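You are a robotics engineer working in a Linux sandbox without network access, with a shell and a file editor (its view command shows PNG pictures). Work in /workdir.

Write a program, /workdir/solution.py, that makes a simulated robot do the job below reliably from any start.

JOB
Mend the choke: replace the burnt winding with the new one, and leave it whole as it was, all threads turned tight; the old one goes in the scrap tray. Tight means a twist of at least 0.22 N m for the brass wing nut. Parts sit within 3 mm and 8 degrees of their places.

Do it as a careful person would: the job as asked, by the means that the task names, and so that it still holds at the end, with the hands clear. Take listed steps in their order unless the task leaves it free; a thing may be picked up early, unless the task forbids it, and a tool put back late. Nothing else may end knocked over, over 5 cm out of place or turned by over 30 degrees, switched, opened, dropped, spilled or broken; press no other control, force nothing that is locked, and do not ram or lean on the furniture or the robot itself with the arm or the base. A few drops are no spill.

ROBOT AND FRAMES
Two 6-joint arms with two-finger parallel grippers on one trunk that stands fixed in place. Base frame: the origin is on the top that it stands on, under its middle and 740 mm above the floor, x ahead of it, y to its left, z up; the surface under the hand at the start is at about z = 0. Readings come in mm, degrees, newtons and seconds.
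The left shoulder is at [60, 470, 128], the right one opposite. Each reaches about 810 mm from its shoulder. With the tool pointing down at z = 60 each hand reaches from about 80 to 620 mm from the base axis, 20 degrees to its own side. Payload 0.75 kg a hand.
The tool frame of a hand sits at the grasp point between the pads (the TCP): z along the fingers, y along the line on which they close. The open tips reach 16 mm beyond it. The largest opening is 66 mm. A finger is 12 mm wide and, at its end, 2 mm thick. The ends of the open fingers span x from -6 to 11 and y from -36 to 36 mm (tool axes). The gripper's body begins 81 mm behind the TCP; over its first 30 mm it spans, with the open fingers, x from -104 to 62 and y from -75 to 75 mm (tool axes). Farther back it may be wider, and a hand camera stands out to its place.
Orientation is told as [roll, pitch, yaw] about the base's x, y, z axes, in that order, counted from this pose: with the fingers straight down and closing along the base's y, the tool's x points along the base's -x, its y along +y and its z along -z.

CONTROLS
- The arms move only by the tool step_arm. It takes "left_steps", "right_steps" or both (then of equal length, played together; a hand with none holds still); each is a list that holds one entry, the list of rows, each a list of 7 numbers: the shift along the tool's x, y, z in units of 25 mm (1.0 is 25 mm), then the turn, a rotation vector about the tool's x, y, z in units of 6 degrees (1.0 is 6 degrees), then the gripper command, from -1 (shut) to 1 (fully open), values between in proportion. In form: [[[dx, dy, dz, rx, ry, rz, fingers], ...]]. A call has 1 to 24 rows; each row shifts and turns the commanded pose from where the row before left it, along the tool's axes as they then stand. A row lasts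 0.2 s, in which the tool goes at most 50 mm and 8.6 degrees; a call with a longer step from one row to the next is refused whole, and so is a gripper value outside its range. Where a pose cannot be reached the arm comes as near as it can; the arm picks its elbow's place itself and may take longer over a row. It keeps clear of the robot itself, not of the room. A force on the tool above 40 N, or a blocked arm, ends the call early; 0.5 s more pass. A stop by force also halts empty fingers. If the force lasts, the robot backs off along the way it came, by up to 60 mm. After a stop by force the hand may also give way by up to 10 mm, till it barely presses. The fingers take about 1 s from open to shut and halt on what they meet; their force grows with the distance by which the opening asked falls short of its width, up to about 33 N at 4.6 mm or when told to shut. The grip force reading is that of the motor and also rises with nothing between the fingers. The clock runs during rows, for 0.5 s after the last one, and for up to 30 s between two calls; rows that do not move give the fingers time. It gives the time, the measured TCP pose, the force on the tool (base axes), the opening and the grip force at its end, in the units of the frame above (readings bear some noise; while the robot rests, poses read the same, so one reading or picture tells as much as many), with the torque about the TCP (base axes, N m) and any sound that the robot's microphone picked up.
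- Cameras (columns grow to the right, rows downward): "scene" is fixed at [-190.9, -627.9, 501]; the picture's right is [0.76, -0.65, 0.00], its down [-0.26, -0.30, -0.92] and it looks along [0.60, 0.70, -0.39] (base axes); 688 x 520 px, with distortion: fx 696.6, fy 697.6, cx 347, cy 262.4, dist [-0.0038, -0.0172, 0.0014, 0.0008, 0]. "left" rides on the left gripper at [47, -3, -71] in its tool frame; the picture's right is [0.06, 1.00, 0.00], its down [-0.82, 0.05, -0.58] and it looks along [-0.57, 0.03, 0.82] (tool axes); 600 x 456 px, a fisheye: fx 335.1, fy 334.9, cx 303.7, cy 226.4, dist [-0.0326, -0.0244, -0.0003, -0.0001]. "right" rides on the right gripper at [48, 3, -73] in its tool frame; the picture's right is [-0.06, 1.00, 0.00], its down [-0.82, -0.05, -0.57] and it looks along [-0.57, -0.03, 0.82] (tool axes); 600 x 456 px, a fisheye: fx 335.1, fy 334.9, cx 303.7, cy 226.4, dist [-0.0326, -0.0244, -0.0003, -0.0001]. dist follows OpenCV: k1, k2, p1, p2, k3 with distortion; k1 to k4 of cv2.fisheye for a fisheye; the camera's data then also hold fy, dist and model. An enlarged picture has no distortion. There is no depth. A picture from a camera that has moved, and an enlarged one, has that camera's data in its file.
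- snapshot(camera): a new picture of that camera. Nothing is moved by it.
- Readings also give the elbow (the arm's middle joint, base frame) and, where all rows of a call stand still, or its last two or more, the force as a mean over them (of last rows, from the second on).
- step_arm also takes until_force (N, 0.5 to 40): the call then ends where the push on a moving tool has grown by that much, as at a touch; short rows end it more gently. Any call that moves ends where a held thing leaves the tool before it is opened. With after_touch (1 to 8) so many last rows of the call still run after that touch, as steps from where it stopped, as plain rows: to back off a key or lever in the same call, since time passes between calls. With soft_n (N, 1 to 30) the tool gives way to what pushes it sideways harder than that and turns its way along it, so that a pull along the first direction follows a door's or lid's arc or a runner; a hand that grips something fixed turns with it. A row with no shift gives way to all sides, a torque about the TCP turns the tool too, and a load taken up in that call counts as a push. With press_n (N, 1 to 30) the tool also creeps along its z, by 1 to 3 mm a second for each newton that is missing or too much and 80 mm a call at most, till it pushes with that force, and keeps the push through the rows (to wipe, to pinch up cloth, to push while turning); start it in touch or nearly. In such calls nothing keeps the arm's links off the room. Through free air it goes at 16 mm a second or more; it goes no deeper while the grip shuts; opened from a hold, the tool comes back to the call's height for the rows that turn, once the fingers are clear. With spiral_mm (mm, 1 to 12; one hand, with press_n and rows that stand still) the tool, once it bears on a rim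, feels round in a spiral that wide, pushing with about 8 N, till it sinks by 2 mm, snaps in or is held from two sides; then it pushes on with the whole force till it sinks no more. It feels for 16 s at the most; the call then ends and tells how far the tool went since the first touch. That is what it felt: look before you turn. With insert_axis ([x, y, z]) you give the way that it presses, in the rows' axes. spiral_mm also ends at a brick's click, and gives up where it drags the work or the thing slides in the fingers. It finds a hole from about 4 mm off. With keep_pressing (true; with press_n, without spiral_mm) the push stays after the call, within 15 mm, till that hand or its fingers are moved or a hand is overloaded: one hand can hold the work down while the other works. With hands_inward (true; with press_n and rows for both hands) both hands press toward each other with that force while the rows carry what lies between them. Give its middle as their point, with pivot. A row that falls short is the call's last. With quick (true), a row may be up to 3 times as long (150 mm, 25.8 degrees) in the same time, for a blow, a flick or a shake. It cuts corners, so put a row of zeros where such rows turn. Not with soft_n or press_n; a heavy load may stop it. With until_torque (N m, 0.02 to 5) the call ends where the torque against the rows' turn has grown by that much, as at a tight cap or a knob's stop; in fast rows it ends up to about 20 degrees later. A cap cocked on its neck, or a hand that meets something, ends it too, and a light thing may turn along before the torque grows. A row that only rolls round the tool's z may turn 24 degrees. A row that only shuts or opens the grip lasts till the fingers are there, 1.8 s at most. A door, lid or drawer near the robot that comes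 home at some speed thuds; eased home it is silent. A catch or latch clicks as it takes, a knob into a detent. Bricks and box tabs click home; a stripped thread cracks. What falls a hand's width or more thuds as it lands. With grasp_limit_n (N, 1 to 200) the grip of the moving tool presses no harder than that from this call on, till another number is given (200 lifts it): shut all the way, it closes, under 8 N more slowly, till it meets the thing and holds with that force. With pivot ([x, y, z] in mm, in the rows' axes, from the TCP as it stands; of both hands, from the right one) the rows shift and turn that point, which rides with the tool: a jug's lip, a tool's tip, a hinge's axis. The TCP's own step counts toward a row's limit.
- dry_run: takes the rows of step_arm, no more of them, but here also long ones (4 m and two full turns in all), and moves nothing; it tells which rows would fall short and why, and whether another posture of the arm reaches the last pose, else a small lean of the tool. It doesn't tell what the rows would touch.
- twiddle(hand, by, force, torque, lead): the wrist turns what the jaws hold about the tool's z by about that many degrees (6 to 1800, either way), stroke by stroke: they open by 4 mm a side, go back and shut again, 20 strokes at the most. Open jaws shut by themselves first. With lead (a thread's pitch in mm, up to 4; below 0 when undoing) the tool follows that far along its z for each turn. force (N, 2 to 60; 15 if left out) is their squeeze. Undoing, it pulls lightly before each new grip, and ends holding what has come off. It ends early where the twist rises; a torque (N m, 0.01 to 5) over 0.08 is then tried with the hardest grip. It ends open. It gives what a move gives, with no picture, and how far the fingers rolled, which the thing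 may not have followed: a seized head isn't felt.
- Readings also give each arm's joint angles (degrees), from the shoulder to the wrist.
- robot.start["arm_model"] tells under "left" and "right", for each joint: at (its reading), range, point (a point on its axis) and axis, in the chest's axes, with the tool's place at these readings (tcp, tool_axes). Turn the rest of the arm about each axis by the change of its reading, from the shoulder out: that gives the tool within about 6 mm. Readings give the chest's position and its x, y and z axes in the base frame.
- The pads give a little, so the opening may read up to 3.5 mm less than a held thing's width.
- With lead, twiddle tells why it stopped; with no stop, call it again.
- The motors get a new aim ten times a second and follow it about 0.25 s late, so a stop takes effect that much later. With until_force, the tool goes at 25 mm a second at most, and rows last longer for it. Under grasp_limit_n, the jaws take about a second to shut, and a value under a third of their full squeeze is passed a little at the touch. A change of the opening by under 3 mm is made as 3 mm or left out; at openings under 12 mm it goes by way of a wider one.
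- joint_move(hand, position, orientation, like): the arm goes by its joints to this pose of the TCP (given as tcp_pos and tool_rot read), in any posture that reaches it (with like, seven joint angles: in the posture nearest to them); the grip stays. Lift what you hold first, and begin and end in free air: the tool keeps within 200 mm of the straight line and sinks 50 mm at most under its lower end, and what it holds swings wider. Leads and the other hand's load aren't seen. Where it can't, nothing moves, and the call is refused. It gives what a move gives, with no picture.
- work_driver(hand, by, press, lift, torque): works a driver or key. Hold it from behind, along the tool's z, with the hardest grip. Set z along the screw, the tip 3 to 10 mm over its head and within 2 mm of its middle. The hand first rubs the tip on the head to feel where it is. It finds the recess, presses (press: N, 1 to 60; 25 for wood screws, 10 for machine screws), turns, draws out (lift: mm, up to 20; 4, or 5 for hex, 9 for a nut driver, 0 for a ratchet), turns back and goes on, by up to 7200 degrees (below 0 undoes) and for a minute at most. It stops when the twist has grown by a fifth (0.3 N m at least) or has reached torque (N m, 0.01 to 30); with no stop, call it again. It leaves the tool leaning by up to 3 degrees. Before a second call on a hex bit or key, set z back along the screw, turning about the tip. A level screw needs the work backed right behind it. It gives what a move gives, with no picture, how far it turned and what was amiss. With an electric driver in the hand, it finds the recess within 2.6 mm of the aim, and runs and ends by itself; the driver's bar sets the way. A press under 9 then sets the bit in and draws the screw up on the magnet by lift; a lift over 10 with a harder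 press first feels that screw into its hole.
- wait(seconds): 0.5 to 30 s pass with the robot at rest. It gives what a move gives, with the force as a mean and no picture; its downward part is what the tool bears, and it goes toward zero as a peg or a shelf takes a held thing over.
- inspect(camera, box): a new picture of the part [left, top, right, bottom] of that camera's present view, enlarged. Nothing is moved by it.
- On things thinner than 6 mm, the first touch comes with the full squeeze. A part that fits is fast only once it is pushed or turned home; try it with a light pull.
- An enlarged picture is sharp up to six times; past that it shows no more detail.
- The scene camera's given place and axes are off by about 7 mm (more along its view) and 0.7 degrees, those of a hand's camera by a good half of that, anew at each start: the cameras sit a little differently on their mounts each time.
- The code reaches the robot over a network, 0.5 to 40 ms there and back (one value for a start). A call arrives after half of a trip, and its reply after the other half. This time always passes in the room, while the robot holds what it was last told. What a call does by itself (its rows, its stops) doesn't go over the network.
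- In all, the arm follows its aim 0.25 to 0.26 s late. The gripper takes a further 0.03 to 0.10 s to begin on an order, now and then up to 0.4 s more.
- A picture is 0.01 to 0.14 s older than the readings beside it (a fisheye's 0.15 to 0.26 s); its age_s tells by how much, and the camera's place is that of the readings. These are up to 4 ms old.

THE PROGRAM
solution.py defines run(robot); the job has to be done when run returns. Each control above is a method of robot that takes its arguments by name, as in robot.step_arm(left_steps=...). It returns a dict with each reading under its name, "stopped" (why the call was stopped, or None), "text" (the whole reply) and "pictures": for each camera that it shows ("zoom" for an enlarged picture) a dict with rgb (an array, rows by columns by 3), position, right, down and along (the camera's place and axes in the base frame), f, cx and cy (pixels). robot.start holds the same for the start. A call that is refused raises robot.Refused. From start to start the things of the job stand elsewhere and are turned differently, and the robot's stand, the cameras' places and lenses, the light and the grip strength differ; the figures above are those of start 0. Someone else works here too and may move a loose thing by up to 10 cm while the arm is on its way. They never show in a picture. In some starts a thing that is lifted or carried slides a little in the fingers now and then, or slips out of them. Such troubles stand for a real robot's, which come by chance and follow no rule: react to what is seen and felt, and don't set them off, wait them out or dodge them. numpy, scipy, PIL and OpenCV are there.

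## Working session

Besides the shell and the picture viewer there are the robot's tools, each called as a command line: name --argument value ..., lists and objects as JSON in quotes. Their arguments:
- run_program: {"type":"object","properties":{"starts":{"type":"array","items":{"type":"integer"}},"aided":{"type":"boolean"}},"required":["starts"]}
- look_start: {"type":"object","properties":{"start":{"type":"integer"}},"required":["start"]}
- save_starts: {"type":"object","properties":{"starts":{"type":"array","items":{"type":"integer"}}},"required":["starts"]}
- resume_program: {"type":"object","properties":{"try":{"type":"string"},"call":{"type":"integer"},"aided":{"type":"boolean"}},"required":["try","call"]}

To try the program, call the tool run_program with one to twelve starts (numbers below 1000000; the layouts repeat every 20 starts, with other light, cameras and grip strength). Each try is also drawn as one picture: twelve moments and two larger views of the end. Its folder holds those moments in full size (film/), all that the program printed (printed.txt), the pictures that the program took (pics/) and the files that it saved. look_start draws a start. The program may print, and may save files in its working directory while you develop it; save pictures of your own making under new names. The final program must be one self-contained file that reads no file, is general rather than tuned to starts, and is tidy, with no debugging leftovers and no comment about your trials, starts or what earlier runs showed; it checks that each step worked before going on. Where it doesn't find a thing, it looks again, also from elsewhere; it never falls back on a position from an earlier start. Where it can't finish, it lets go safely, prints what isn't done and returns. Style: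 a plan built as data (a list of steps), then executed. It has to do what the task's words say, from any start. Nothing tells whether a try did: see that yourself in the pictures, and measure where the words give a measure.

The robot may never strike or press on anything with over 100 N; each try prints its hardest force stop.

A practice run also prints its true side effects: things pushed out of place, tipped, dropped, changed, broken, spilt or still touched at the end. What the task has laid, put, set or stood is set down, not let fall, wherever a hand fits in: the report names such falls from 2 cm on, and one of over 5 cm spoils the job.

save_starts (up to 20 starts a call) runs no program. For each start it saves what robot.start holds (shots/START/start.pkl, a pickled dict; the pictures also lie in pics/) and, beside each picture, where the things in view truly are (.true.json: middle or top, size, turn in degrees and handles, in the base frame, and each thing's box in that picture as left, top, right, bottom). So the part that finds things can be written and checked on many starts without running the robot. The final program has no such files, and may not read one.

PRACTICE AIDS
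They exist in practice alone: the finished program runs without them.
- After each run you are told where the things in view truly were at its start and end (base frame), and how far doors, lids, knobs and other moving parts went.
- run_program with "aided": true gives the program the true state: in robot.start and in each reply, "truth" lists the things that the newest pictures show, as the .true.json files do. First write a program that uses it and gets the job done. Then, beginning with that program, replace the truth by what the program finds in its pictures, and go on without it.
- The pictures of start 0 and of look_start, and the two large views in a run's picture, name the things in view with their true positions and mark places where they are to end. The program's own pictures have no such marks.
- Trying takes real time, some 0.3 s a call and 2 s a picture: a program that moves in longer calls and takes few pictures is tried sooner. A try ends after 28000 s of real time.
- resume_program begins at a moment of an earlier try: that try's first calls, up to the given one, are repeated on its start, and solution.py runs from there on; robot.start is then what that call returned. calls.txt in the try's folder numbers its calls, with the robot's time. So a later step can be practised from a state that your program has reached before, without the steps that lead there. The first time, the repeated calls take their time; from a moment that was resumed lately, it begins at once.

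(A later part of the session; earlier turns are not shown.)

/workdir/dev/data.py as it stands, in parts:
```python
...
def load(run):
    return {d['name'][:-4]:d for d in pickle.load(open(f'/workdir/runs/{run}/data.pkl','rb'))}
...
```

```bash
cd /workdir; cat src/f_job.py
```

```text
# ---------------------------------------------------------------- the job

    """Something is not where it was thought to be: the step begins anew."""


class Job:
    def __init__(self, robot):
        self.errors = Errors()
        self.hands = [Hand(robot, name, self.errors) for name in ('left', 'right')]
        self.parts = make_parts()
        self.choke = None

    # ---- seeing

    def things(self, *but):
        things = [(p.shape, p.where()) for p in self.parts.values() if p.T is not None and p not in but]
        return things if self.choke is None or CORE in but else things + [(CORE, self.choke)]

    def blinds(self, hand, *but):
        return [hand.blind()] + [(shape, T, 0.0) for shape, T in self.things(*but)]

    def locate(self, hand, sight, searches=1):
        """Corrects the hand's place by the choke in its pictures; tells whether the choke was seen."""
        T = hand.tool()
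        moved = 0 if hand.seen_from is None else norm(gap(T, hand.seen_from) * [1, 1, 1, 2, 2, 2])
        self.errors.loosen(hand.index, T, 0.3 + min(1.0, moved / 150), 0.06 + min(0.2, moved / 800))
        hand.seen_from = T
        H = self.errors.sensitivity(hand.index, T, hand.chain.forward(hand.q)[1])
        doubt = H @ self.errors.P @ H.T + spread(0.5, 0.5, 0.5, 0.2, 0.2, 0.3)
        fit = sight.fit(CORE, self.choke, pose(T[:3, 3]), doubt, self.blinds(hand, CORE), searches)
        note('  locate', fit.score, fit.amount, fit.offset)
        if fit.score < 0.45 or fit.amount < 40:
            return False
        noise = np.linalg.inv(fit.information + np.eye(6) * 1e-4) + spread(0.1, 0.1, 0.1, 0.08, 0.08, 0.08)
        self.errors.update(H, gap(self.choke @ inv(fit.T) @ T, T), noise)
        sight.camera = hand.tool() @ hand.mount
        return True

    def observe(self, hand, part, close=True):
        """Looks at a part and at the choke; tells whether the part is where it was thought to be."""
        sight, T = hand.look(), part.where()
        if close:
            point = apply(T, part.shape.middle)
            if part.shape.radius > 50:
                point = point - hand.tool()[:3, 0] * (part.shape.radius - 25)
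            hand.zoom(sight, point, min(100, 40 + 2 * part.shape.radius))
        self.locate(hand, sight)
        T = part.where()
        if part.hand:
            pivot, doubt = hand.tool() @ pose([0, 0, 10]), spread(1.5, 0.6, 1.5, 1.2, 4, 1.2)
        elif part.seated:
            pivot, doubt = T, spread(0.8, 0.8, 1.2, 0.7, 0.7, 6 if part.shape is NUT else 1)
        else:
            pivot, doubt = T, spread(3, 3, 1.5, 0.6, 0.6, 5)
        if part.shape is BUSH:
            pivot, doubt = T, spread(*[2 if part.hand else 1 if part.seated else 3] * 2, 1.2, *[3 if part.hand else 0.6] * 2, 0.01)
        fit = sight.fit(part.shape, T, pivot, doubt, self.blinds(hand, part), 2)
        note('  see', part.name, fit.score, fit.amount, fit.offset, sight=sight, job=self, hand=hand, part=part, fit=fit)
        if fit.score < 0.4 or fit.amount < 8:
            return False
        part.T = fit.T
        if part.hand:
            part.held = inv(hand.tool()) @ fit.T
        return True

    # ---- moving

    def body(self, hand, opening=None, part=None, held=None):
        points = hand_points(round(hand.opening if opening is None else opening))
        return points if part is None else np.vstack([points, apply(held, part.shape.points)])

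    def travel(self, hand, tool):
        """Takes the hand, with what it holds, over everything to that pose."""
        for other in self.hands:
            if other is not hand and not other.resting:
                self.rest(other)
        hand.resting = False
        part, goal = hand.part, hand.solve(tool)
        body = self.body(hand, None, part, part and part.held)
        way = None if goal is None else route(hand, hand.q, goal, Ground(self.things(part)), body)
        if way is None:
            raise Again(f'the {hand.name} hand finds no way')
        if hand.drive(way, 18 if part else 28):
            raise Again(f'the {hand.name} hand was stopped on its way')

    def rest(self, hand):
        goal = hand.solve(pose([260, 330 * hand.side, 240], DOWN))
        hand.drive(route(hand, hand.q, goal, Ground(self.things()), self.body(hand)) or [goal], 28)
        hand.resting = True

    def over(self, part, T, seated):
        """The part's pose just clear above T."""
        return raised(T, part.free_z + 5 - T[2, 3] if seated else 14)

    def hover(self, part, T, grip):
        """The tool's pose with its tips just above the part."""
        tool = T @ grip
        return raised(tool, apply(T, part.shape.points)[:, 2].max() + 16 + 11 - tool[2, 3])

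    def choose(self, part, source, goal, ground):
        """The best hand and grip to take a part from one (pose, seated) to another, or None."""
        options = []
        choices = [(part.hand, inv(part.held))] if part.hand and source is None else \
            [(hand, grip) for hand in self.hands for grip in part.grips]
        for hand, grip in choices:
            ends = [end for end in (source, goal) if end]
            postures = [hand.solve(tool) for T, seated in ends
                        for tool in (self.over(part, T, seated) @ grip, self.hover(part, T, grip), T @ grip)]
            if any(q is None for q in postures) or not all(ground.admits(T @ grip, part.opening()) for T, _ in ends):
                continue
            first, last = postures[0] if source else hand.q, postures[-3]
            if route(hand, first, last, ground, self.body(hand, part.width, part, inv(grip))) is None:
                continue
            Q = np.array(postures)
            cost = abs(first[5] - last[5]) + abs(Q[:, 5]).max() + 4 * max(0, 45 - Q[:, 2].min())
            options.append((cost, hand, grip))
        return min(options, key=lambda o: o[0])[1:] if options else None

    def spots(self, part, near, ground, shared=False):
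        """Free places on the table for a part, the nearest first."""
        x, y = np.meshgrid(np.arange(190, 521, 15), np.arange(-330, 331, 15))
        places, found = np.c_[x.ravel(), y.ravel(), np.zeros(x.size)], []
        for yaw in (0, 180, 90, -90):
            R = turn([0, 0, yaw_of(near) + yaw])
            P = places[:, None] + part.shape.points[::3] @ R.T
            free = (ground.height(P, 44).max(1) == 0) & (P[..., 0].min(1) > 150)
            cost = norm(places - near[:3, 3], axis=1) + abs(yaw) / 3
            cost += (abs(P[..., 1]).min(1) < 70) * (places[:, 0] < 300) * (-200 if shared else 200)
            found += [(c, pose(p, R)) for c, p in zip(cost[free], places[free])]
        return [T for _, T in sorted(found, key=lambda f: f[0])]

    def pick(self, part, hand, grip):
        if abs(hand.opening - part.opening()) > 2:
            hand.fingers(part.opening())
        self.travel(hand, self.hover(part, part.T, grip))
        for goal in (self.hover, lambda part, T, grip: T @ grip):
            for _ in range(3):
                if not self.observe(hand, part):
                    raise Again(f'the {part.name} is not there')
                if goal != self.hover or norm(gap(hand.tool(), goal(part, part.T, grip))[:2]) < 2:
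                    break
                hand.settle(goal(part, part.T, grip), 1.0)
            hand.settle(part.T @ grip, 1.0 if goal == self.hover else 0.5)
        hand.fingers(0)
        note('  shut', hand.opening)
        if not -4.5 < hand.opening - part.width < 2:
            raise Again(f'the fingers missed the {part.name}')
        hand.part, part.hand, part.held = part, hand, inv(hand.tool()) @ part.T

    def lift(self, part):
        hand = part.hand
        hand.load = part.kg
        goal = self.over(part, part.where(), part.seated) @ inv(part.held)
        hand.drive([hand.solve(goal)], 6, False)
        hand.settle(goal, 1.5, 6, False)
        part.seated = False
        if not self.observe(hand, part):
            raise Again(f'the {part.name} is not in the fingers')

    def put(self, part, T, seated):
        hand = part.hand
        over = self.over(part, T, seated)
        self.travel(hand, over @ inv(part.held))
        if part.shape is NUT and seated:
            T = raised(T, 6.5)
        for attempt in range(4):
            for _ in range(5 if seated else 1):
                if not self.observe(hand, part):
                    raise Again(f'the {part.name} is not in the fingers')
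                miss = gap(part.where(), over)
                note('  line up', miss)
                if norm(miss[:2]) + math.radians(abs(miss[5])) * part.shape.radius < 0.5 and norm(miss[3:5]) < 1.5:
                    break
                hand.settle(over @ inv(part.held), 0.35 if seated else 1.5)
            for z in ([max(T[2, 3], part.free_z - 6)] if seated else []) + [T[2, 3] - 1]:
                hand.drive([hand.solve(raised(T, z - T[2, 3]) @ inv(part.held))], 5, False)
                note('  lowered', z, gap(part.where(), T))
                if part.where()[2, 3] > z + 3.5:
                    break
            else:
                break
            hand.settle(over @ inv(part.held), 1.0, 6, False)
        else:
            raise Again(f'the {part.name} does not go in')
        self.release(part, seated)

    def release(self, part, seated):
        hand = part.hand
        hand.load = 0.0
        hand.relax()
        part.T, part.seated, part.hand, hand.part = part.where(), seated, None, None
        hand.fingers(part.opening())
        hand.drive([hand.solve(self.hover(part, part.T, inv(part.held)))], 10)
        if not self.observe(hand, part):
            raise Again(f'the {part.name} did not stay')

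    def move(self, part, goals, seated=False):
        """Takes a part to the first of the goals that can be reached, if need be by way of the table."""
        ground = Ground(self.things(part))
        source = None if part.hand else (part.T, part.seated)
        for T in goals:
            choice = self.choose(part, source, (T, seated), ground)
            if choice:
                break
        else:
            for spot in self.spots(part, part.where(), ground, True)[:200]:
                if self.choose(part, source, (spot, False), ground) and \
                        any(self.choose(part, (spot, False), (T, seated), ground) for T in goals[:4]):
                    self.move(part, [spot])
                    return self.move(part, goals, seated)
            raise Failed(f'no hand can take the {part.name} to its place')
        note('move', part.name, choice[0].name, T[:3, 3], yaw_of(T))
        if not part.hand:
            self.pick(part, *choice)
        self.lift(part)
        self.put(part, T, seated)

    # ---- the steps

    def park(self, part):
        self.move(part, self.spots(part, part.where(), Ground(self.things(part))))

    def scrap(self, part):
        tray = self.parts['tray'].T
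        self.move(part, [tray @ pose([0, 0, 4], yaw=yaw) for yaw in (0, 180, 90, -90)])

    def seat(self, part):
        self.move(part, [self.choke @ part.seat @ pose(yaw=yaw) for yaw in (0, 180)], True)

    def nut_hand(self, nut):
        hand = self.hands[nut.name.startswith('right')]
        if abs(hand.opening - 46) > 2:
            hand.fingers(46)
        grip = min(nut.grips, key=lambda g: abs((hand.solve(nut.T @ g) if hand.solve(nut.T @ g) is not None else np.full(6, 999))[5]))
        self.travel(hand, self.hover(nut, nut.T, grip))
        if not self.observe(hand, nut):
            raise Again(f'the {nut.name} is not there')
        return hand

    def straddle(self, hand, nut, way):
        """Sets the open fingers at the wing tips, with half a turn of the wrist to go."""
        options = [(hand.solve(nut.T @ grip), grip) for grip in nut.grips]
        q, grip = max([o for o in options if o[0] is not None], key=lambda o: o[0][5] * hand.side * way)
        if abs(q[5] - hand.q[5]) > 12:
            hand.roll((hand.q[5] - q[5]) * hand.side, 46)
            if not self.observe(hand, nut, False):
                raise Again(f'the {nut.name} is not there')
        hand.settle(pose(apply(self.choke @ nut.seat, np.array([0, 0, nut.T[2, 3] - NUT_Z])), yaw=yaw_of(nut.T)) @ grip, 0.8)
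        return min(180.0, 168 + hand.q[5] * hand.side * way)

    def stroke(self, hand, nut, by, **options):
        before = hand.tool()
        stopped = hand.roll(by, 0, **options)
        nut.T = raised(hand.tool() @ inv(before) @ nut.T, -by / 360)
        note('  stroke', by, stopped, hand.q[5], hand.opening, hand.torque, nut.T[2, 3])
        return stopped

    def undo(self, nut):
        hand = self.nut_hand(nut)
        for _ in range(24):
            self.stroke(hand, nut, -self.straddle(hand, nut, -1))
            if nut.T[2, 3] > NUT_Z + 4:
                before = hand.tool()
                hand.drive([hand.solve(raised(before, 4.5))], 5, False)
                note('  pull', hand.tool()[2, 3] - before[2, 3])
                if hand.tool()[2, 3] > before[2, 3] + 2.2:
                    hand.part, nut.hand, nut.held = nut, hand, inv(before) @ nut.T
                    return
                hand.relax()
            hand.fingers(46)
        raise Failed(f'the {nut.name} does not come off')

    def tighten(self, nut):
        hand = self.nut_hand(nut)
        for _ in range(24):
            stopped = self.stroke(hand, nut, self.straddle(hand, nut, 1), until_torque=0.12)
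            if stopped or hand.torque[2] > 0.15:
                break
            hand.fingers(46)
        for _ in range(14):
            if hand.torque[2] > 0.34:
                break
            self.stroke(hand, nut, 5)
        hand.fingers(46)
        hand.drive([hand.solve(raised(hand.tool(), 26))], 10)
        self.observe(hand, nut)


PLAN = [('undo', 'left nut'), ('park', 'left nut'), ('park', 'left bush'),
        ('undo', 'right nut'), ('park', 'right nut'), ('park', 'right bush'),
        ('park', 'bar'), ('park', 'yoke'), ('scrap', 'burnt winding'),
        ('seat', 'new winding'), ('seat', 'yoke'), ('seat', 'bar'),
        ('seat', 'right bush'), ('seat', 'right nut'), ('tighten', 'right nut'),
        ('seat', 'left bush'), ('seat', 'left nut'), ('tighten', 'left nut')]
```

```bash
cd /workdir; cat dev/data.py dev/mont.py; ls runs; ls runs/008_start3 | head -20; cat shots/3/pics/000_left.true.json | head -60
```

```text
import os; os.environ['OMP_NUM_THREADS']='1'
import sys; sys.path.insert(0,'/workdir')
import pickle, numpy as np, cv2
from lib import *
np.set_printoptions(precision=2, suppress=True, linewidth=200)
def load(run):
    return {d['name'][:-4]:d for d in pickle.load(open(f'/workdir/runs/{run}/data.pkl','rb'))}
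def sight_of(d):
    if 'sight' not in d:
        vs=[View({**p,'rgb':cv2.imdecode(p['rgb'],1)}) for p in d['pics']]
        s=Sight(vs[0],d['camera']); s.views=vs; d['sight']=s
    return d['sight']
def blinds_of(d,*but):
    P=make_parts()
    b=[(gripper_shape(round(d['opening'])),d['tool'],1.2)]+[(P[n].shape,T,0) for n,T in d['things'].items() if n not in but]
    return b if 'core' in but or d['choke'] is None else b+[(CORE,d['choke'],0)]
def overlay(sight, items, blinds=(), k=1, views=None):
    ims = []
    for v in views or sight.views:
        im = cv2.resize(v.image.clip(0,255).astype(np.uint8),None,fx=k,fy=k,interpolation=cv2.INTER_CUBIC)
        for i, (sh, T) in enumerate(items):
            P, H, W = sight.pieces(v, sh, T, list(blinds)+[(s,t,0) for s,t in items if t is not T])
            for a, b in zip(sight.pixels(v, apply(T, P-H*.3)), sight.pixels(v, apply(T, P+H*.3))):
                cv2.line(im, tuple((((a+.5)*k-.5)*16).astype(int)), tuple((((b+.5)*k-.5)*16).astype(int)), [(0,255,0),(0,255,255),(255,0,255)][min(i,2)], 1, cv2.LINE_AA, 4)
        ims.append(cv2.copyMakeBorder(im, 0, int(600*k)-im.shape[0], 0, 0, 0))
    return np.hstack(ims)
def save(ims,cols=2,name='/tmp/m.png'):
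    h=max(i.shape[0] for i in ims); w=max(i.shape[1] for i in ims)
    ims=[cv2.copyMakeBorder(i,0,h-i.shape[0],0,w-i.shape[1],0) for i in ims]
    while len(ims)%cols: ims.append(ims[0]*0)
    cv2.imwrite(name,np.vstack([np.hstack(ims[i:i+cols]) for i in range(0,len(ims),cols)])[...,::-1])
def scan(recs, make, x0, steps, doubt, but=None, T=None, rounds=3):
    """coordinate search on shape parameters"""
    def f(x):
        sh=make(*x); tot=0
        for d in recs:
            s=sight_of(d); t=d['T'] if T is None else T(d)
            fit=s.refine(s.views,sh,t,t,doubt,blinds_of(d,but or d['part']),widths=(2,1.2)); tot+=fit.score
        return tot/len(recs)
    x=np.array(x0,float); best=f(x); st=np.array(steps,float)
    for r in range(rounds):
        for i in range(len(x)):
            if not st[i]: continue
            for sg in (1,-1):
                imp=False
                while True:
                    y=x.copy(); y[i]+=sg*st[i]; v=f(y)
                    if v>best+1e-5: x,best,imp=y,v,True
                    else: break
                if imp: break
        st/=2
    return x,best
import sys
from PIL import Image, ImageDraw
def mont(files, out='/tmp/m.png', cols=3, size=(600,456)):
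    rows=(len(files)+cols-1)//cols
    M=Image.new('RGB',(size[0]*min(cols,len(files)),size[1]*rows))
    for i,f in enumerate(files):
        im=Image.open(f).convert('RGB'); k=min(size[0]/im.size[0],size[1]/im.size[1])
        im=im.resize((int(im.size[0]*k),int(im.size[1]*k)),Image.LANCZOS)
        ImageDraw.Draw(im).text((3,3),f.split('/')[-1],fill=(0,255,0))
        M.paste(im,((i%cols)*size[0],(i//cols)*size[1]))
    M.save(out)
if __name__=='__main__':
    a=sys.argv[1:]; cols=3; size=(600,456)
    while a[0].startswith('-'):
        if a[0]=='-c': cols=int(a[1])
        if a[0]=='-s': size=tuple(int(v) for v in a[1].split('x'))
        a=a[2:]
    mont(a,cols=cols,size=size)
002_start8
003_start3
004_start3
005_start0
005_start12
005_start3
006_start3
007_start3
008_start3
009_start3
009_start4
009_start6
009_start7
010_start3
calls.txt
data.pkl
film
film.png
log.txt
o001.jpg
o002.jpg
o003.jpg
o004.jpg
o005.jpg
o006.jpg
o007.jpg
o008.jpg
o009.jpg
o010.jpg
o011.jpg
o012.jpg
o013.jpg
o014.jpg
o015.jpg
{"time_s": 0.0, "things": [{"name": "winding", "centre": [370.0, 122.0, 49.0], "size": [46.0, 48.0, 46.0], "yaw": -90.0, "tilt": 0, "foot_top_z": [26.0, 72.0], "box": [261, 131, 308, 175]}, {"name": "winding", "centre": [472.0, 128.0, 23.0], "size": [46.0, 48.0, 46.0], "yaw": 161.0, "tilt": 0, "foot_top_z": [0.0, 46.0], "box": [264, 197, 311, 252]}, {"name": "winding", "centre": [370.0, 18.0, 49.0], "size": [46.0, 48.0, 46.0], "yaw": -90.0, "tilt": 0, "foot_top_z": [26.0, 72.0], "box": [161, 129, 215, 162]}, {"name": "laminated iron yoke", "centre": [370.0, 70.0, 85.0], "size": [126.0, 24.0, 22.0], "yaw": -90.0, "tilt": 0, "foot_top_z": [74.0, 96.0], "box": [191, 157, 295, 175]}, {"name": "clamp bar", "centre": [370.0, 70.0, 101.0], "size": [192.0, 20.0, 9.0], "yaw":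 -90.0, "tilt": 0, "foot_top_z": [96.0, 105.0], "box": [191, 170, 331, 198]}, {"name": "white insulating bush", "centre": [370.0, 156.0, 109.0], "size": [16.0, 16.0, 9.0], "yaw": -90.0, "tilt": 0, "foot_top_z": [105.0, 114.0], "box": [311, 180, 329, 194]}, {"name": "white insulating bush", "centre": [370.0, -16.0, 109.0], "size": [16.0, 16.0, 9.0], "yaw": -90.0, "tilt": 0, "foot_top_z": [105.0, 114.0]}, {"name": "brass wing nut", "centre": [370.0, 156.0, 124.0], "size": [34.0, 14.0, 20.0], "yaw": -90.0, "tilt": 0, "foot_top_z": [114.0, 134.0], "box": [302, 186, 341, 207]}, {"name": "brass wing nut", "centre": [370.0, -16.0, 124.0], "size": [34.0, 14.0, 20.0], "yaw": -90.0, "tilt": 0, "foot_top_z": [114.0, 134.0]}, {"name": "burnt winding", "centre": [370.0, 70.0, 49.0], "size": [46.0, 48.0, 46.0], "yaw": -90.0, "tilt": 0, "foot_top_z": [26.0, 72.0], "box": [209, 130, 260, 162]}, {"name": "scrap tray", "top": [430.0, -200.0, 4.0], "size": [160.0, 110.0], "yaw": -90.0}, {"name": "scrap tray", "centre": [430.0, -200.0, 16.0], "size": [170.0, 120.0, 32.0], "yaw": -90.0, "tilt": 0, "foot_top_z": [0.0, 32.0], "box": [18, 141, 118, 211]}, {"name": "choke core", "centre": [370.0, 70.0, 64.0], "size": [204.0, 84.0, 127.0], "yaw": -90.0, "tilt": 0, "foot_top_z": [0.0, 127.0], "box": [153, 104, 331, 206]}]}
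```

View /workdir/start0/pics/000_scene.png

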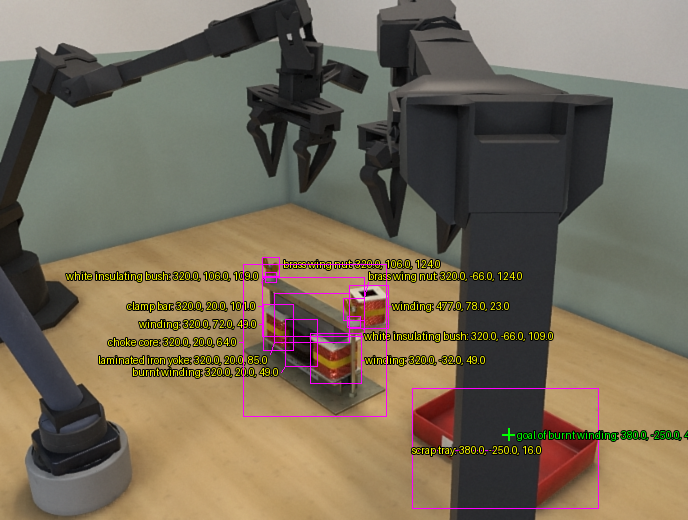

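View /workdir/start0/pics/000_left.png

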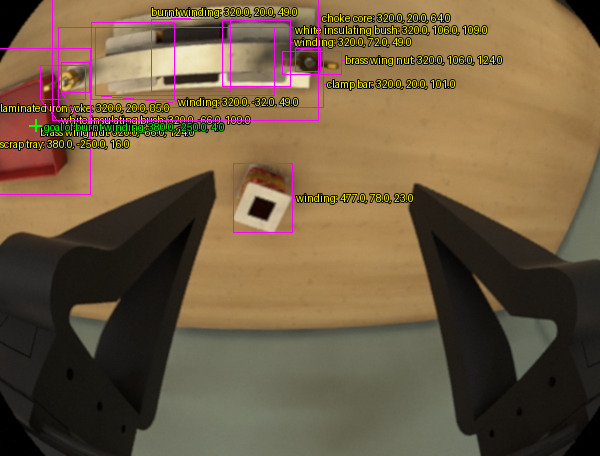

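```bash
cd /workdir; cat dev/t4.py; cat dev/arm1.py | head -70; ls runs/009_start3; grep drive runs/008_start3/log.txt | sed -n 1,25p | cut -c1-230
```

```text
def run(robot):
    E=Errors(); H=[Hand(robot,n,E) for n in('left','right')]
    rng=np.random.default_rng(1); out=[]
    def rec(h,tag,qc):
        out.append(dict(hand=h.name,tag=tag,qc=qc.copy(),q=h.q.copy(),raw=np.array(h.reply[h.name+'_joint angles'])[JOINTS],told=h.told,F=np.array(h.reply[h.name+'_force']),M=h.torque.copy(),J=h.chain.forward(h.q)[1],t=h.reply['t'],stopped=h.reply['stopped']))
    for h in H: h.drive([h.solve(pose([260,330*h.side,240],DOWN))],free=False)
    for h in H:
        for k,(a,d,z) in enumerate(((40,300,200),(50,440,200),(76,440,80),(76,550,135),(76,550,162),(76,570,80),(76,500,140))):
            p=np.array([60+d*math.cos(math.radians(a)),h.side*(470-d*math.sin(math.radians(a))),z]); 
            q0=h.solve(pose(p,DOWN)); up=h.solve(pose([p[0],p[1],max(z,165) if d<560 else z],DOWN))
            h.drive([q0],free=False); base=q0+h.slack(q0); rec(h,(k,'in'),base)
            amp=np.array([.5,1.8,1.3,.6,.7,.6])
            for i in range(18):
                qc=base+amp*rng.uniform(-1,1,6)*(1 if i%3 else .3)
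                h.send(h.rows([qc]*3)); rec(h,(k,i),qc)
        h.drive([h.solve(pose([260,330*h.side,240],DOWN))],free=False)
    pickle.dump(out,open('arm.pkl','wb'))
import math, time, pickle
import numpy as np, cv2
from scipy.spatial.transform import Rotation as Rot
DOWN = np.diag([-1.0, 1.0, -1.0])
IDX=[0,1,3,4,5,6]
def rpy2R(rpy): return Rot.from_euler('xyz', rpy, degrees=True).as_matrix() @ DOWN
def frame(p=(0,0,0), R=None, yaw=None):
    T = np.eye(4); T[:3,3] = p
    if yaw is not None: R = Rot.from_euler('z', yaw, degrees=True).as_matrix()
    if R is not None: T[:3,:3] = R
    return T
def inv(T): return frame(-T[:3,:3].T @ T[:3,3], T[:3,:3].T)
def twist(d): return frame(d[:3], Rot.from_rotvec(d[3:], degrees=True).as_matrix())
def untwist(T): return np.r_[T[:3,3], Rot.from_matrix(T[:3,:3]).as_rotvec(degrees=True)]
def gap(A,B): return np.r_[A[:3,3]-B[:3,3], Rot.from_matrix(A[:3,:3]@B[:3,:3].T).as_rotvec(degrees=True)]
class Chain:
    def __init__(s, m, chest):
        s.q0=np.array(m['at'])[IDX]; s.pt=np.array(m['point'])[IDX]+chest
        s.ax=np.array(m['axis'])[IDX]; s.ax/=np.linalg.norm(s.ax,axis=1)[:,None]
        s.T0=frame(np.array(m['tcp'])+chest, Rot.from_matrix(np.array(m['tool_axes']).T).as_matrix())
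        s.range=np.array(m['range'])[IDX]
    def walk(s,q):
        T=np.eye(4); A=[];P=[]
        for Rj,a,p in zip(Rot.from_rotvec(s.ax*(q-s.q0)[:,None],degrees=True).as_matrix(),s.ax,s.pt):
            A.append(T[:3,:3]@a); P.append(T[:3,:3]@p+T[:3,3]); T=T@frame(p-Rj@p,Rj)
        T=T@s.T0; A=np.array(A);P=np.array(P)
        return T,np.vstack([np.cross(A,T[:3,3]-P).T*np.pi/180,A.T]),A,P
    def fk(s,q): return s.walk(q)[0]
    def ik(s,T,q):
        q=q.copy()
        for i in range(60):
            T1,J=s.walk(q)[:2]; d=np.linalg.solve(J,gap(T,T1)); q+=d*min(1,15/max(1e-9,abs(d).max()))
            if abs(d).max()<1e-4: return q if q[2]>8 and (q>s.range[:,0]+3).all() and (q<s.range[:,1]-3).all() else None
class Arm:
    def __init__(s, robot, h, log):
        s.robot,s.h,s.log=robot,h,log
        s.K=Chain(robot.start['arm_model'][h],np.array([0,0,128.]))
        s.read(robot.start); s.cmd=s.q.copy(); s.g=1.0
        s.band=np.array([.15,1.0,.55,.35,.33,.15]); s.bias=np.array([0,-.5,0,0,0,0.])
    def read(s,r):
        s.r=r; h=s.h; q=np.array(r[h+'_joint angles'])[IDX]
        T,J=s.K.walk(q)[:2]; w=np.array([10,10,10,20,20,20.])
        s.q=q+np.linalg.lstsq(np.vstack([J*w[:,None],np.eye(6)*25]),np.r_[w*gap(frame(r[h+'_tcp_pos'],rpy2R(r[h+'_tool_rot'])),T),np.zeros(6)],rcond=None)[0]
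    def rows(s,qa,qb,g,v=25,w=7):
        n=max(1,math.ceil(np.linalg.norm(gap(s.K.fk(qa),s.K.fk(qb))[:3])/v),math.ceil(np.abs(qa-qb).max()/w))
        Ts=[s.K.fk(qa+(qb-qa)*i/n) for i in range(n+1)]
        return [[*(untwist(inv(a)@b)/[25,25,25,6,6,6]),g] for a,b in zip(Ts,Ts[1:])]
    def send(s,rows,**kw):
        rows=[[float(x) for x in r] for r in rows]
        for i in range(0,len(rows),24):
            s.read(s.robot.step_arm(**{s.h+'_steps':[rows[i:i+24]]},**kw))
            if s.r['stopped']: print('STOP',s.r['text'][:200]); break
    def go(s,q,tag='',pic=False,hold=2,v=25):
        q0=s.q.copy(); lead=s.band*np.clip((q-q0)/0.05,-1,1)
        a=q+s.bias+lead; b=q+s.bias
        s.send(s.rows(s.cmd,a,s.g,v)+[[0]*6+[s.g]]*hold+s.rows(a,b,s.g)); s.cmd=b
        s.rec(tag,pic,q0=q0,target=q,peak=a)
    def rec(s,tag,pic,**kw):
        e=dict(h=s.h,tag=tag,cmd=s.cmd.copy(),q=s.q.copy(),r={k:v for k,v in s.r.items() if k not in('pictures','truth')},**kw)
        if pic: e['pic']=s.robot.snapshot(camera=s.h)['pictures'][s.h]
        s.log.append(e)
    def to(s,p,rpy,**kw):
        q=s.K.ik(frame(p,rpy2R(rpy)),s.q)
        if q is None: return False
        s.go(q,**kw); return True
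arm.pkl
calls.txt
film
film.png
log.txt
pics
printed.txt
solution.py
   drive l t=4 mv [  0.8 198.9 -60.7] miss [-1.01  0.32  1.73 -0.34 -0.16  0.11] dq [-0.08 -0.39 -0.01  0.18  0.08  0.04] bias [ 0.04  0.19  0.01 -0.09 -0.04 -0.02] band [0.12 1.04 0.37 0.15 0.19 0.14] F [-1.3, -0.1, 0.3] 
   drive r t=7 mv [-71.3  85.5 -56.5] miss [ 0.73 -0.02 -2.   -0.24 -0.01  0.05] dq [-0.04  0.22  0.04 -0.11 -0.04 -0.09] bias [ 0.02 -0.1  -0.03  0.    0.02  0.04] band [0.12 1.04 0.37 0.16 0.19 0.14] F [-0.1, -0.5, -0.7] 
   drive r t=10 mv [48.1 -6.1 -7.6] miss [ 0.3  -0.08 -2.45 -0.28  0.1  -0.  ] dq [-0.01  0.23  0.09 -0.06 -0.03 -0.02] bias [ 0.02 -0.21 -0.07  0.02  0.03  0.05] band [0.12 1.04 0.37 0.16 0.19 0.14] F [5.7, 10.2, 4.8] 
   drive r t=14 mv [21.9  2.2 -3.1] miss [-0.99  0.25  0.89 -0.11 -0.08 -0.07] dq [ 0.16 -0.02 -0.13 -0.12  0.19  0.23] bias [-0.07 -0.2   0.01  0.1  -0.08 -0.08] band [0.13 1.04 0.37 0.17 0.18 0.12] F [-7.6, -9.7, -5.7] 
   drive r t=18 mv [ -72.2 -286.7   52.4] miss [-0.78 -0.88  1.81  0.48 -0.38  0.12] dq [-0.23 -0.58  0.13  0.19 -0.11 -0.36] bias [ 0.02  0.05 -0.04  0.02 -0.02  0.06] band [0.13 1.01 0.36 0.17 0.18 0.1 ] F [1.2, 1.1, 0.7] 
   drive l t=22 mv [   5.3 -263.3  -41.7] miss [ 0.87 -0.4  -5.4   0.62  0.14 -0.17] dq [-0.01  0.61  0.11 -0.16 -0.11 -0.18] bias [ 0.04 -0.12 -0.05 -0.01  0.03  0.07] band [0.12 1.01 0.38 0.15 0.2  0.15] F [-4.2, 7.2, -5.0] 
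   drive l t=26 mv [40.4 32.4 -5.4] miss [-0.82 -0.34 -1.79 -0.    0.14  0.22] dq [ 0.06  0.02  0.31  0.12 -0.27  0.26] bias [ 0.01 -0.13 -0.19 -0.07  0.16 -0.05] band [0.12 1.02 0.36 0.14 0.19 0.16] F [0.2, 0.1, -1.7] 
   drive l t=30 mv [20.8 57.  -2.6] miss [ 0.37 -0.19 -0.26  0.05 -0.06  0.01] dq [ 0.02  0.08 -0.06 -0.08 -0.02  0.04] bias [ 0.01 -0.16 -0.17 -0.04  0.17 -0.06] band [0.12 1.02 0.36 0.14 0.18 0.16] F [2.9, -4.5, 3.2] 
   drive l t=33 mv [ 40.8   0.5 -24.3] miss [ 1.93 -0.41 -0.56  0.24  0.33 -0.29] dq [-0.17  0.63 -0.83  0.06  0.62 -0.44] bias [ 0.08 -0.44  0.19 -0.06 -0.1   0.13] band [0.12 0.98 0.32 0.14 0.19 0.14] F [5.5, -5.5, 1.9] 
   drive l t=39 mv [ -0.2   1.5 -22.7] miss [ 0.    0.    1.32 -0.05  0.04  0.04] dq [-0.03 -0.05 -0.17  0.06  0.23  0.01] bias [ 0.1  -0.41  0.29 -0.1  -0.23  0.12] band [0.12 0.99 0.34 0.14 0.2  0.14] F [4.3, -3.2, 2.2] 
   drive l t=71 mv [ 0.5 -0.2  0.8] miss [-1.04  1.21 -0.36  0.27  0.08  0.12] dq [ 0.04 -0.14  0.27 -0.14  0.1   0.19] bias [ 0.05 -0.26  0.12  0.03 -0.29 -0.02] band [0.12 1.01 0.41 0.15 0.17 0.15] F [-3.6, 3.7, -2.8] 
   drive l t=73 mv [ 1.  -1.2  0.4] miss [-0.12  0.34 -1.11 -0.08  0.11  0.08] dq [-0.08 -0.    0.23  0.14 -0.2  -0.04] bias [ 0.09 -0.26  0.03 -0.04 -0.21 -0.  ] band [0.12 1.01 0.43 0.14 0.12 0.15] F [-4.3, 4.6, -2.8] 
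   drive l t=82 mv [-0.2 -0.3  0.9] miss [-0.52 -0.48 -0.59 -0.22  0.12 -0.23] dq [-0.02 -0.02  0.15  0.25 -0.18 -0.3 ] bias [ 0.09 -0.26 -0.03 -0.14 -0.14  0.12] band [0.12 1.01 0.45 0.13 0.16 0.14] F [-0.1, 1.3, -1.9] 
   drive l t=91 mv [0.5 0.4 0.3] miss [-0.46 -0.21 -0.11 -0.09  0.   -0.13] dq [ 0.03 -0.06  0.12  0.07 -0.11 -0.12] bias [ 0.09 -0.26 -0.09 -0.17 -0.09  0.17] band [0.12 1.01 0.46 0.16 0.17 0.13] F [-2.1, 0.1, -0.9] 
   drive l t=95 mv [-0.   0.   4.5] miss [-1.44  0.42 -4.35  0.35  0.35 -0.02] dq [ 0.09  0.24  0.49 -0.   -0.24  0.06] bias [ 0.09 -0.26 -0.09 -0.17 -0.09  0.17] band [0.12 1.01 0.46 0.16 0.17 0.13] F [-8.2, 5.5, -8.2] 
   drive l t=106 mv [-0.   0.   4.5] miss [-1.2   0.04 -4.17  0.21  0.24  0.03] dq [ 0.1   0.19  0.53  0.02 -0.41  0.1 ] bias [ 0.09 -0.26 -0.09 -0.17 -0.09  0.17] band [0.12 1.01 0.46 0.16 0.17 0.13] F [-4.6, 4.1, -12.8] 
   drive l t=112 mv [ 0.9  0.1 -1.1] miss [ 0.35 -0.32  0.4  -0.03 -0.24  0.16] dq [ 0.07 -0.06  0.01 -0.15 -0.16  0.25] bias [ 0.05 -0.23 -0.09 -0.17 -0.03  0.08] band [0.12 0.98 0.46 0.16 0.14 0.14] F [-1.8, 1.6, -1.9] 
   drive l t=117 mv [-0.   0.   4.5] miss [-0.43  0.25 -4.29  0.17  0.15  0.08] dq [ 0.02  0.21  0.52 -0.01 -0.51  0.07] bias [ 0.05 -0.23 -0.09 -0.17 -0.03  0.08] band [0.12 0.98 0.46 0.16 0.14 0.14] F [-3.8, 1.7, -5.1] 
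   drive l t=124 mv [ 1.   0.2 -0.9] miss [ 0.14 -0.51  1.06  0.04 -0.18 -0.18] dq [ 0.11 -0.01 -0.2  -0.16  0.11 -0.04] bias [ 0.01 -0.23 -0.01 -0.11 -0.07  0.09] band [0.12 0.98 0.5  0.19 0.16 0.14] F [0.2, 0.5, -0.7] 
   drive l t=128 mv [-0.   0.   4.5] miss [-0.09  0.1  -4.41  0.04  0.06  0.05] dq [-0.01  0.18  0.6   0.02 -0.71 -0.01] bias [ 0.01 -0.23 -0.01 -0.11 -0.07  0.09] band [0.12 0.98 0.5  0.19 0.16 0.14] F [-1.3, 1.0, -7.8] 
   drive l t=135 mv [ 1.2 -0.3 -0.9] miss [-0.52  0.63 -0.87  0.15  0.07  0.11] dq [ 0.01 -0.02  0.2  -0.06 -0.03  0.13] bias [ 0.   -0.22 -0.07 -0.11 -0.06  0.05] band [0.12 0.99 0.48 0.19 0.15 0.15] F [-0.8, 0.5, -1.4] 
   drive l t=136 mv [ 0.5 -0.6  0.9] miss [ 1.41 -1.46  1.79 -0.4  -0.4  -0.  ] dq [ 0.01 -0.06 -0.26  0.01 -0.25 -0.01] bias [ 0.   -0.22  0.03 -0.12 -0.06  0.05] band [0.12 0.99 0.43 0.19 0.15 0.15] F [2.4, -1.8, 0.6] 
   drive l t=138 mv [-1.4  1.5 -1.8] miss [-0.11  0.22 -1.    0.07 -0.01  0.01] dq [ 0.01  0.02  0.16 -0.05 -0.14  0.03] bias [ 0.   -0.23 -0.03 -0.12 -0.01  0.05] band [0.12 0.98 0.41 0.19 0.18 0.15] F [3.1, -2.8, -0.5] 
   drive l t=143 mv [-0.   0.   4.5] miss [-1.7   0.52 -4.2   0.31  0.44 -0.01] dq [ 0.07  0.21  0.51  0.09 -0.19  0.03] bias [ 0.   -0.23 -0.03 -0.12 -0.01  0.05] band [0.12 0.98 0.41 0.19 0.18 0.15] F [-7.2, 5.3, -10.5] 
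   drive l t=153 mv [-0.   0.   4.5] miss [-2.6   0.62 -4.29  0.4   0.65 -0.08] dq [ 0.1   0.22  0.52  0.17  0.01 -0.01] bias [ 0.   -0.23 -0.03 -0.12 -0.01  0.05] band [0.12 0.98 0.41 0.19 0.18 0.15] F [-1.3, -1.3, -7.1] 
```

```bash
cd /workdir; cat > /tmp/fit.py <<'E'
import pickle, numpy as np
np.set_printoptions(precision=2, suppress=True, linewidth=200)
res={}
for s in (3,4,6,7):
    D=pickle.load(open(f'runs/009_start{s}/arm.pkl','rb'))
    for h in ('left','right'):
        for k in range(7):
            R=[d for d in D if d['hand']==h and d['tag'][0]==k]
            qc=np.array([d['qc'] for d in R]); q=np.array([d['q'] for d in R])
            dq=np.diff(q,axis=0); e=(qc-q)[1:]
            out=[]
            for j in range(6):
                thr=[.05,.15,.15,.06,.08,.06][j]
                up=e[dq[:,j]>thr,j]; dn=e[dq[:,j]<-thr,j]
                out.append(((np.median(up)+np.median(dn))/2,(np.median(up)-np.median(dn))/2) if len(up) and len(dn) else (np.nan,np.nan))
            res[s,h,k]=(np.array(out),R[1]['J'][2],q.mean(0))
for k in range(7):
    A=np.array([res[s,h,k][0] for s in (3,4,6,7) for h in ('left','right')])
    print(k,'Jz',res[3,'left',k][1][[1,2,4]],'q',res[3,'left',k][2].round(0))
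    print('   mid',np.nanmean(A[:,:,0],0),'sd',np.nanstd(A[:,:,0],0))
    print('   band',np.nanmean(A[:,:,1],0),'sd',np.nanstd(A[:,:,1],0))
for s in (3,4,6,7):
    for h in ('left','right'):
        print(s,h,'sh mid',np.array([res[s,h,k][0][1,0] for k in range(7)]),'band',np.nanmean([res[s,h,k][0][:,1] for k in range(7)],0))
E
python3 /tmp/fit.py 2>/dev/null
```

```text
0 Jz [-5.23 -5.18  0.01] q [ 40. -11. 108.   0.  83.  40.]
   mid [ 0.05 -0.59 -0.26 -0.09  0.1   0.05] sd [0.06 0.05 0.08 0.04 0.07 0.06]
   band [0.07 0.8  0.42 0.1  0.15 0.03] sd [0.05 0.07 0.04 0.04 0.03 0.06]
1 Jz [-7.69 -5.21  0.03] q [50. 17. 74.  0. 90. 50.]
   mid [ 0.02 -1.09 -0.19 -0.    0.02  0.04] sd [0.05 0.09 0.14 0.06 0.05 0.06]
   band [0.12 1.11 0.31 0.06 0.09 0.1 ] sd [0.05 0.12 0.07 0.04 0.05 0.06]
2 Jz [-7.67 -4.83  0.04] q [76. 21. 90.  0. 69. 76.]
   mid [ 0.03 -1.15 -0.18  0.15  0.   -0.01] sd [0.05 0.17 0.21 0.06 0.05 0.07]
   band [0.13 1.06 0.36 0.08 0.06 0.04] sd [0.02 0.05 0.06 0.04 0.03 0.05]
3 Jz [-9.61 -5.18  0.02] q [76. 45. 39.  0. 97. 76.]
   mid [-0.01 -1.59  0.44  0.15 -0.31 -0.01] sd [0.06 0.12 0.27 0.06 0.13 0.05]
   band [ 0.13  1.2  -0.03  0.09 -0.13  0.14] sd [0.02 0.22 0.18 0.05 0.08 0.07]
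4 Jz [-9.61 -5.05  0.06] q [ 76.  48.  29.  -0. 104.  76.]
   mid [-0.01 -1.7   0.58  0.16 -0.36  0.  ] sd [0.03 0.27 0.32 0.06 0.18 0.04]
   band [ 0.13  0.82 -0.23  0.08 -0.1   0.11] sd [0.03 0.24 0.17 0.04 0.11 0.06]
5 Jz [-9.93 -5.16  0.08] q [76. 52. 37. -0. 92. 76.]
   mid [ 0.04 -1.64  0.22  0.14 -0.24  0.03] sd [0.04 0.24 0.41 0.07 0.21 0.03]
   band [ 0.11  1.12 -0.04  0.08 -0.07  0.11] sd [0.03 0.16 0.11 0.04 0.07 0.03]
6 Jz [-8.75 -5.19  0.03] q [76. 30. 64. -0. 87. 76.]
   mid [-0.   -1.42  0.01  0.16 -0.1  -0.08] sd [0.04 0.11 0.17 0.05 0.09 0.08]
   band [0.09 1.15 0.3  0.09 0.1  0.16] sd [0.03 0.11 0.06 0.02 0.06 0.06]
3 left sh mid [-0.62 -1.05 -1.34   nan   nan -1.92 -1.5 ] band [0.12 0.95 0.24 0.04 0.02 0.08]
3 right sh mid [-0.6  -1.31 -1.31 -1.73 -1.77   nan -1.49] band [0.09 1.13 0.06 0.09 0.05 0.06]
4 left sh mid [-0.61 -1.05 -1.29   nan -2.1    nan -1.51] band [0.12 0.99 0.15 0.1  0.01 0.09]
4 right sh mid [-0.47 -0.98 -1.08 -1.42 -1.5  -1.24 -1.23] band [ 0.1   1.05  0.2   0.07 -0.01  0.08]
6 left sh mid [-0.62 -1.03 -0.91   nan -1.54 -1.6    nan] band [0.11 1.05 0.14 0.06 0.01 0.08]
6 right sh mid [-0.59 -1.07 -0.88 -1.55 -1.25   nan -1.38] band [0.07 0.95 0.1  0.1  0.03 0.15]
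7 left sh mid [-0.6  -1.13 -1.11   nan -1.77 -1.62 -1.28] band [ 0.16  0.89  0.06  0.08 -0.01  0.16]
7 right sh mid [-0.62 -1.1  -1.26 -1.67 -1.97 -1.83 -1.53] band [0.12 1.12 0.24 0.11 0.   0.11]
```

```bash
cd /workdir; grep -n "STEP" runs/008_start3/log.txt; awk '/STEP tighten right/,/STEP seat left bush/' runs/008_start3/log.txt | cut -c1-260 | tail -42;  awk '/STEP seat left bush/,/STEP zz/' runs/008_start3/log.txt | cut -c1-230 | head -8
```

```text
18:STEP undo left nut call 18 t 29.6
87:STEP park left nut call 98 t 165.5
101:STEP park left bush call 110 t 179.2
131:STEP undo right nut call 139 t 215.5
216:STEP park right nut call 234 t 220.7
233:STEP park right bush call 249 t 220.7
264:STEP park bar call 280 t 220.7
295:STEP park yoke call 310 t 472.9
324:STEP scrap burnt winding call 339 t 510.5
385:STEP seat new winding call 400 t 552.0
425:STEP seat yoke call 437 t 647.9
459:STEP seat bar call 470 t 691.8
506:STEP seat right bush call 512 t 737.8
557:STEP seat right nut call 556 t 744.1
601:STEP tighten right nut call 596 t 744.1
695:STEP seat left bush call 704 t 744.1
  see right nut 0.84 55.08 [-0.18  0.81  1.16  0.25  0.04  0.96] o115.jpg at [370.  -16.  115.3] yaw -83.3 tilt 0.0
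   drive r t=954 mv [ 0.3 -0.  -0. ] miss [-0.2   0.04 -0.41 -0.03 -0.03 -0.14] dq [ 0.03 -0.06  0.18 -0.04 -0.13  0.16] bias [ 0.04 -0.52  0.37  0.11 -0.32  0.04] band [0.16 1.32 0.59 0.11 0.24 0.16] F [7.3, 10.6, 4.2] 
  stroke 180.00 None 50.51 32.60 [ 0.34 -0.03  0.06] 113.60
  locate 0.74 236.98 [-0.03  0.21 -0.02 -0.08 -0.02 -0.01]
  see right nut 0.84 54.29 [-0.36 -0.47  0.81 -0.53  0.13  0.17] o116.jpg at [369.8 -16.1 114.4] yaw 97.4 tilt 0.0
   drive r t=964 mv [-0.   1.  -0.4] miss [ 0.31  0.28  1.24  0.2  -0.07 -0.02] dq [-0.03 -0.06 -0.12  0.06 -0.02 -0.01] bias [ 0.05 -0.49  0.41  0.09 -0.32  0.04] band [0.17 1.32 0.59 0.11 0.23 0.16] F [-0.9, 0.1, -1.4] 
  stroke 180.00 None 50.13 32.60 [0.02 0.2  0.1 ] 113.39
  locate 0.75 247.13 [ 0.23 -0.09  0.32 -0.05 -0.07 -0.04]
  see right nut 0.83 53.21 [ 0.54 -0.22  0.18  0.78 -0.16  0.27] o117.jpg at [369.6 -16.  113.6] yaw -82.2 tilt 0.0
   drive r t=973 mv [-0.2 -0.2 -2.9] miss [ 0.41 -0.16 -3.05 -0.39  0.14  0.01] dq [-0.    0.46 -0.26 -0.12  0.2  -0.01] bias [ 0.05 -0.64  0.54  0.09 -0.32  0.04] band [0.17 1.31 0.64 0.11 0.23 0.16] F [-6.0, -9.8, -4.6] 
   drive r t=975 mv [-0.4  0.2  3. ] miss [-1.09 -0.89 -3.14 -0.37  0.28  0.02] dq [ 0.03 -0.03  0.67  0.02 -0.17  0.  ] bias [ 0.05 -0.63  0.31  0.08 -0.26  0.04] band [0.17 1.3  0.59 0.1  0.22 0.16] F [-3.7, -5.8, -3.8] 
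   drive r t=976 mv [1.1 0.9 3.1] miss [-0.55  0.63  0.64  0.1  -0.06  0.09] dq [ 0.08 -0.05 -0.02  0.01 -0.04 -0.01] bias [ 0.05 -0.63  0.31  0.08 -0.25  0.04] band [0.17 1.3  0.59 0.1  0.22 0.16] F [8.6, 13.3, 4.4] 
   drive r t=977 mv [ 0.5 -0.6 -0.6] miss [-0.17 -0.59 -0.02 -0.16  0.02  0.05] dq [ 0.01 -0.03  0.06 -0.07  0.12 -0.04] bias [ 0.05 -0.62  0.31  0.08 -0.29  0.04] band [0.17 1.3  0.59 0.1  0.21 0.16] F [-0.5, 0.9, -1.6] 
  stroke 180.00 None 49.41 32.60 [ 0.14 -0.25  0.01] 112.66
  locate 0.74 243.38 [ 0.08 -0.4   0.18 -0.13 -0.    0.01]
  see right nut 0.81 48.39 [ 0.46  1.6  -2.1  -0.94  0.14  1.13] o118.jpg at [368.3 -16.2 110.6] yaw 99.3 tilt 0.0
   drive r t=988 mv [ 0.2 -0.1 -0.6] miss [-0.67 -0.93 -2.37 -0.21  0.08 -0.05] dq [ 0.02 -0.23  0.88 -0.06 -0.43  0.05] bias [ 0.05 -0.53 -0.03  0.08 -0.12  0.03] band [0.17 1.27 0.53 0.1  0.15 0.16] F [-2.9, -6.0, -4.6] 
   drive r t=989 mv [0.7 0.9 2.4] miss [ 0.17  0.27  1.83  0.17 -0.08 -0.02] dq [-0.01 -0.05 -0.26  0.04  0.13  0.01] bias [ 0.05 -0.51  0.06  0.07 -0.16  0.02] band [0.17 1.28 0.5  0.1  0.13 0.16] F [-2.6, -3.5, -1.4] 
  stroke 180.00 None 47.89 32.60 [-0.01  0.23  0.06] 108.71
  locate 0.77 230.47 [-0.11  0.52 -0.19  0.02  0.03  0.02]
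  see right nut 0.43 44.84 [ 1.33 -1.9   3.35  1.   -0.16 -3.31] o119.jpg at [368.6 -16.9 112.1] yaw -83.7 tilt 0.0
   drive r t=1000 mv [-0.  -0.5 -2.7] miss [ 0.09 -0.36  0.22 -0.11  0.1  -0.08] dq [-0.04  0.12 -0.26  0.02  0.29  0.06] bias [ 0.06 -0.55  0.17  0.06 -0.26 -0.  ] band [0.16 1.27 0.53 0.1  0.11 0.15] F [-5.9, -7.1, -4.6] 
  !! 686 step_arm stopped in row 4 (right hand): the torque grew by the amount asked; the commanded pose is now the measured one | t: 1002.0 right joints allow a turn about the tool's z of: [270.0, -80.0] stopped in row 4 (right hand): the torque grew by the a
  stroke 180.00 stopped in row 4 (right hand): the torque grew by the amount asked; the commanded pose is now the measured one -94.10 32.60 [ 0.19 -0.11 -0.14] 111.79
  stroke 5 None -90.10 32.60 [-0.07  0.13  0.05] 111.78
  stroke 5 None -85.50 32.60 [-0.09  0.18  0.06] 111.74
  stroke 5 None -80.50 32.60 [-0.23  0.26  0.16] 111.64
  stroke 5 None -75.78 32.60 [-0.4   0.14  0.12] 111.60
  stroke 5 None -70.51 32.60 [-0.12  0.2   0.12] 111.60
  stroke 5 None -65.51 32.60 [-0.25  0.31  0.16] 111.58
  stroke 5 None -60.70 32.60 [-0.26  0.28  0.1 ] 111.59
  stroke 5 None -55.47 32.60 [-0.02 -0.21  0.07] 111.58
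  stroke 5 None -50.40 32.60 [-0.04  0.2   0.14] 111.58
  stroke 5 None -45.60 32.60 [-0.11  0.22  0.12] 111.48
  stroke 5 None -40.49 32.60 [ 0.26 -0.04  0.1 ] 111.51
  stroke 5 None -35.80 32.60 [-0.32 -0.02  0.1 ] 111.38
  stroke 5 None -30.29 32.60 [0.01 0.08 0.02] 111.42
  stroke 5 None -25.49 32.60 [-0.17  0.27  0.16] 111.41
   drive r t=1024 mv [ 0.2 -0.  26. ] miss [-0.68  1.    4.31  0.91 -0.37  1.12] dq [ 0.04 -0.93  0.91  0.21 -0.88 -1.08] bias [ 0.06  0.17 -0.54  0.06  0.43 -0.  ] band [0.16 1.27 0.53 0.1  0.11 0.15] F [11.1, 14.9, 5.7] 
  locate 0.68 455.58 [-0.44  0.59 -1.85  0.    0.11 -0.09]
  see right nut 0.27 103.97 [-1.3   1.46  0.85  0.11  0.81  2.35] o120.jpg at [370.7 -16.7 112.3] yaw 175.5 tilt 0.0
STEP seat left bush call 704 t 744.1
STEP seat left bush call 704 t 744.1
move left bush left [370. 156. 105.] -90.00
   drive r t=1030 mv [-104.5 -312.7   74.3] miss [ 5.05 -5.24  6.22  1.47 -1.1   1.01] dq [-2.18 -0.74 -0.55  0.68 -0.26 -3.18] bias [ 0.96  0.5  -0.3  -0.36  0.55  0.9 ] band [0.16 1.26 0.54 0.1  0.11 0.15] F [-1.3, -2.4, -0.9] 
   drive l t=1034 mv [ 163.1 -100.2 -203.1] miss [-3.32  0.08 -2.47  0.28  0.47 -0.09] dq [0.23 0.09 0.41 0.03 0.04 0.12] bias [ 0.18 -0.32  0.13 -0.1  -0.17  0.26] band [0.18 1.11 0.38 0.07 0.11 0.13] F [-6.9, 3.7, -1.8] 
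  locate 0.77 102.36 [ 0.11  0.19  0.49  0.06 -0.15 -0.08]
  see left bush 0.79 87.91 [-0.99 -0.38  0.04  0.01 -0.06 -0.  ] o121.jpg at [415.6 225.7   1.9] yaw -89.8 tilt 0.5
   drive l t=1036 mv [3.  1.1 2.9] miss [-0.01 -0.74 -1.42  0.05  0.03 -0.04] dq [ 0.1   0.23 -0.06 -0.03 -0.11  0.07] bias [ 0.1  -0.52  0.18 -0.08 -0.07  0.21] band [0.18 1.11 0.38 0.07 0.11 0.13] F [-2.2, 1.0, -2.2] 
  locate 0.78 95.38 [-0.02 -0.3  -0.21 -0.01 -0.06  0.03]
```

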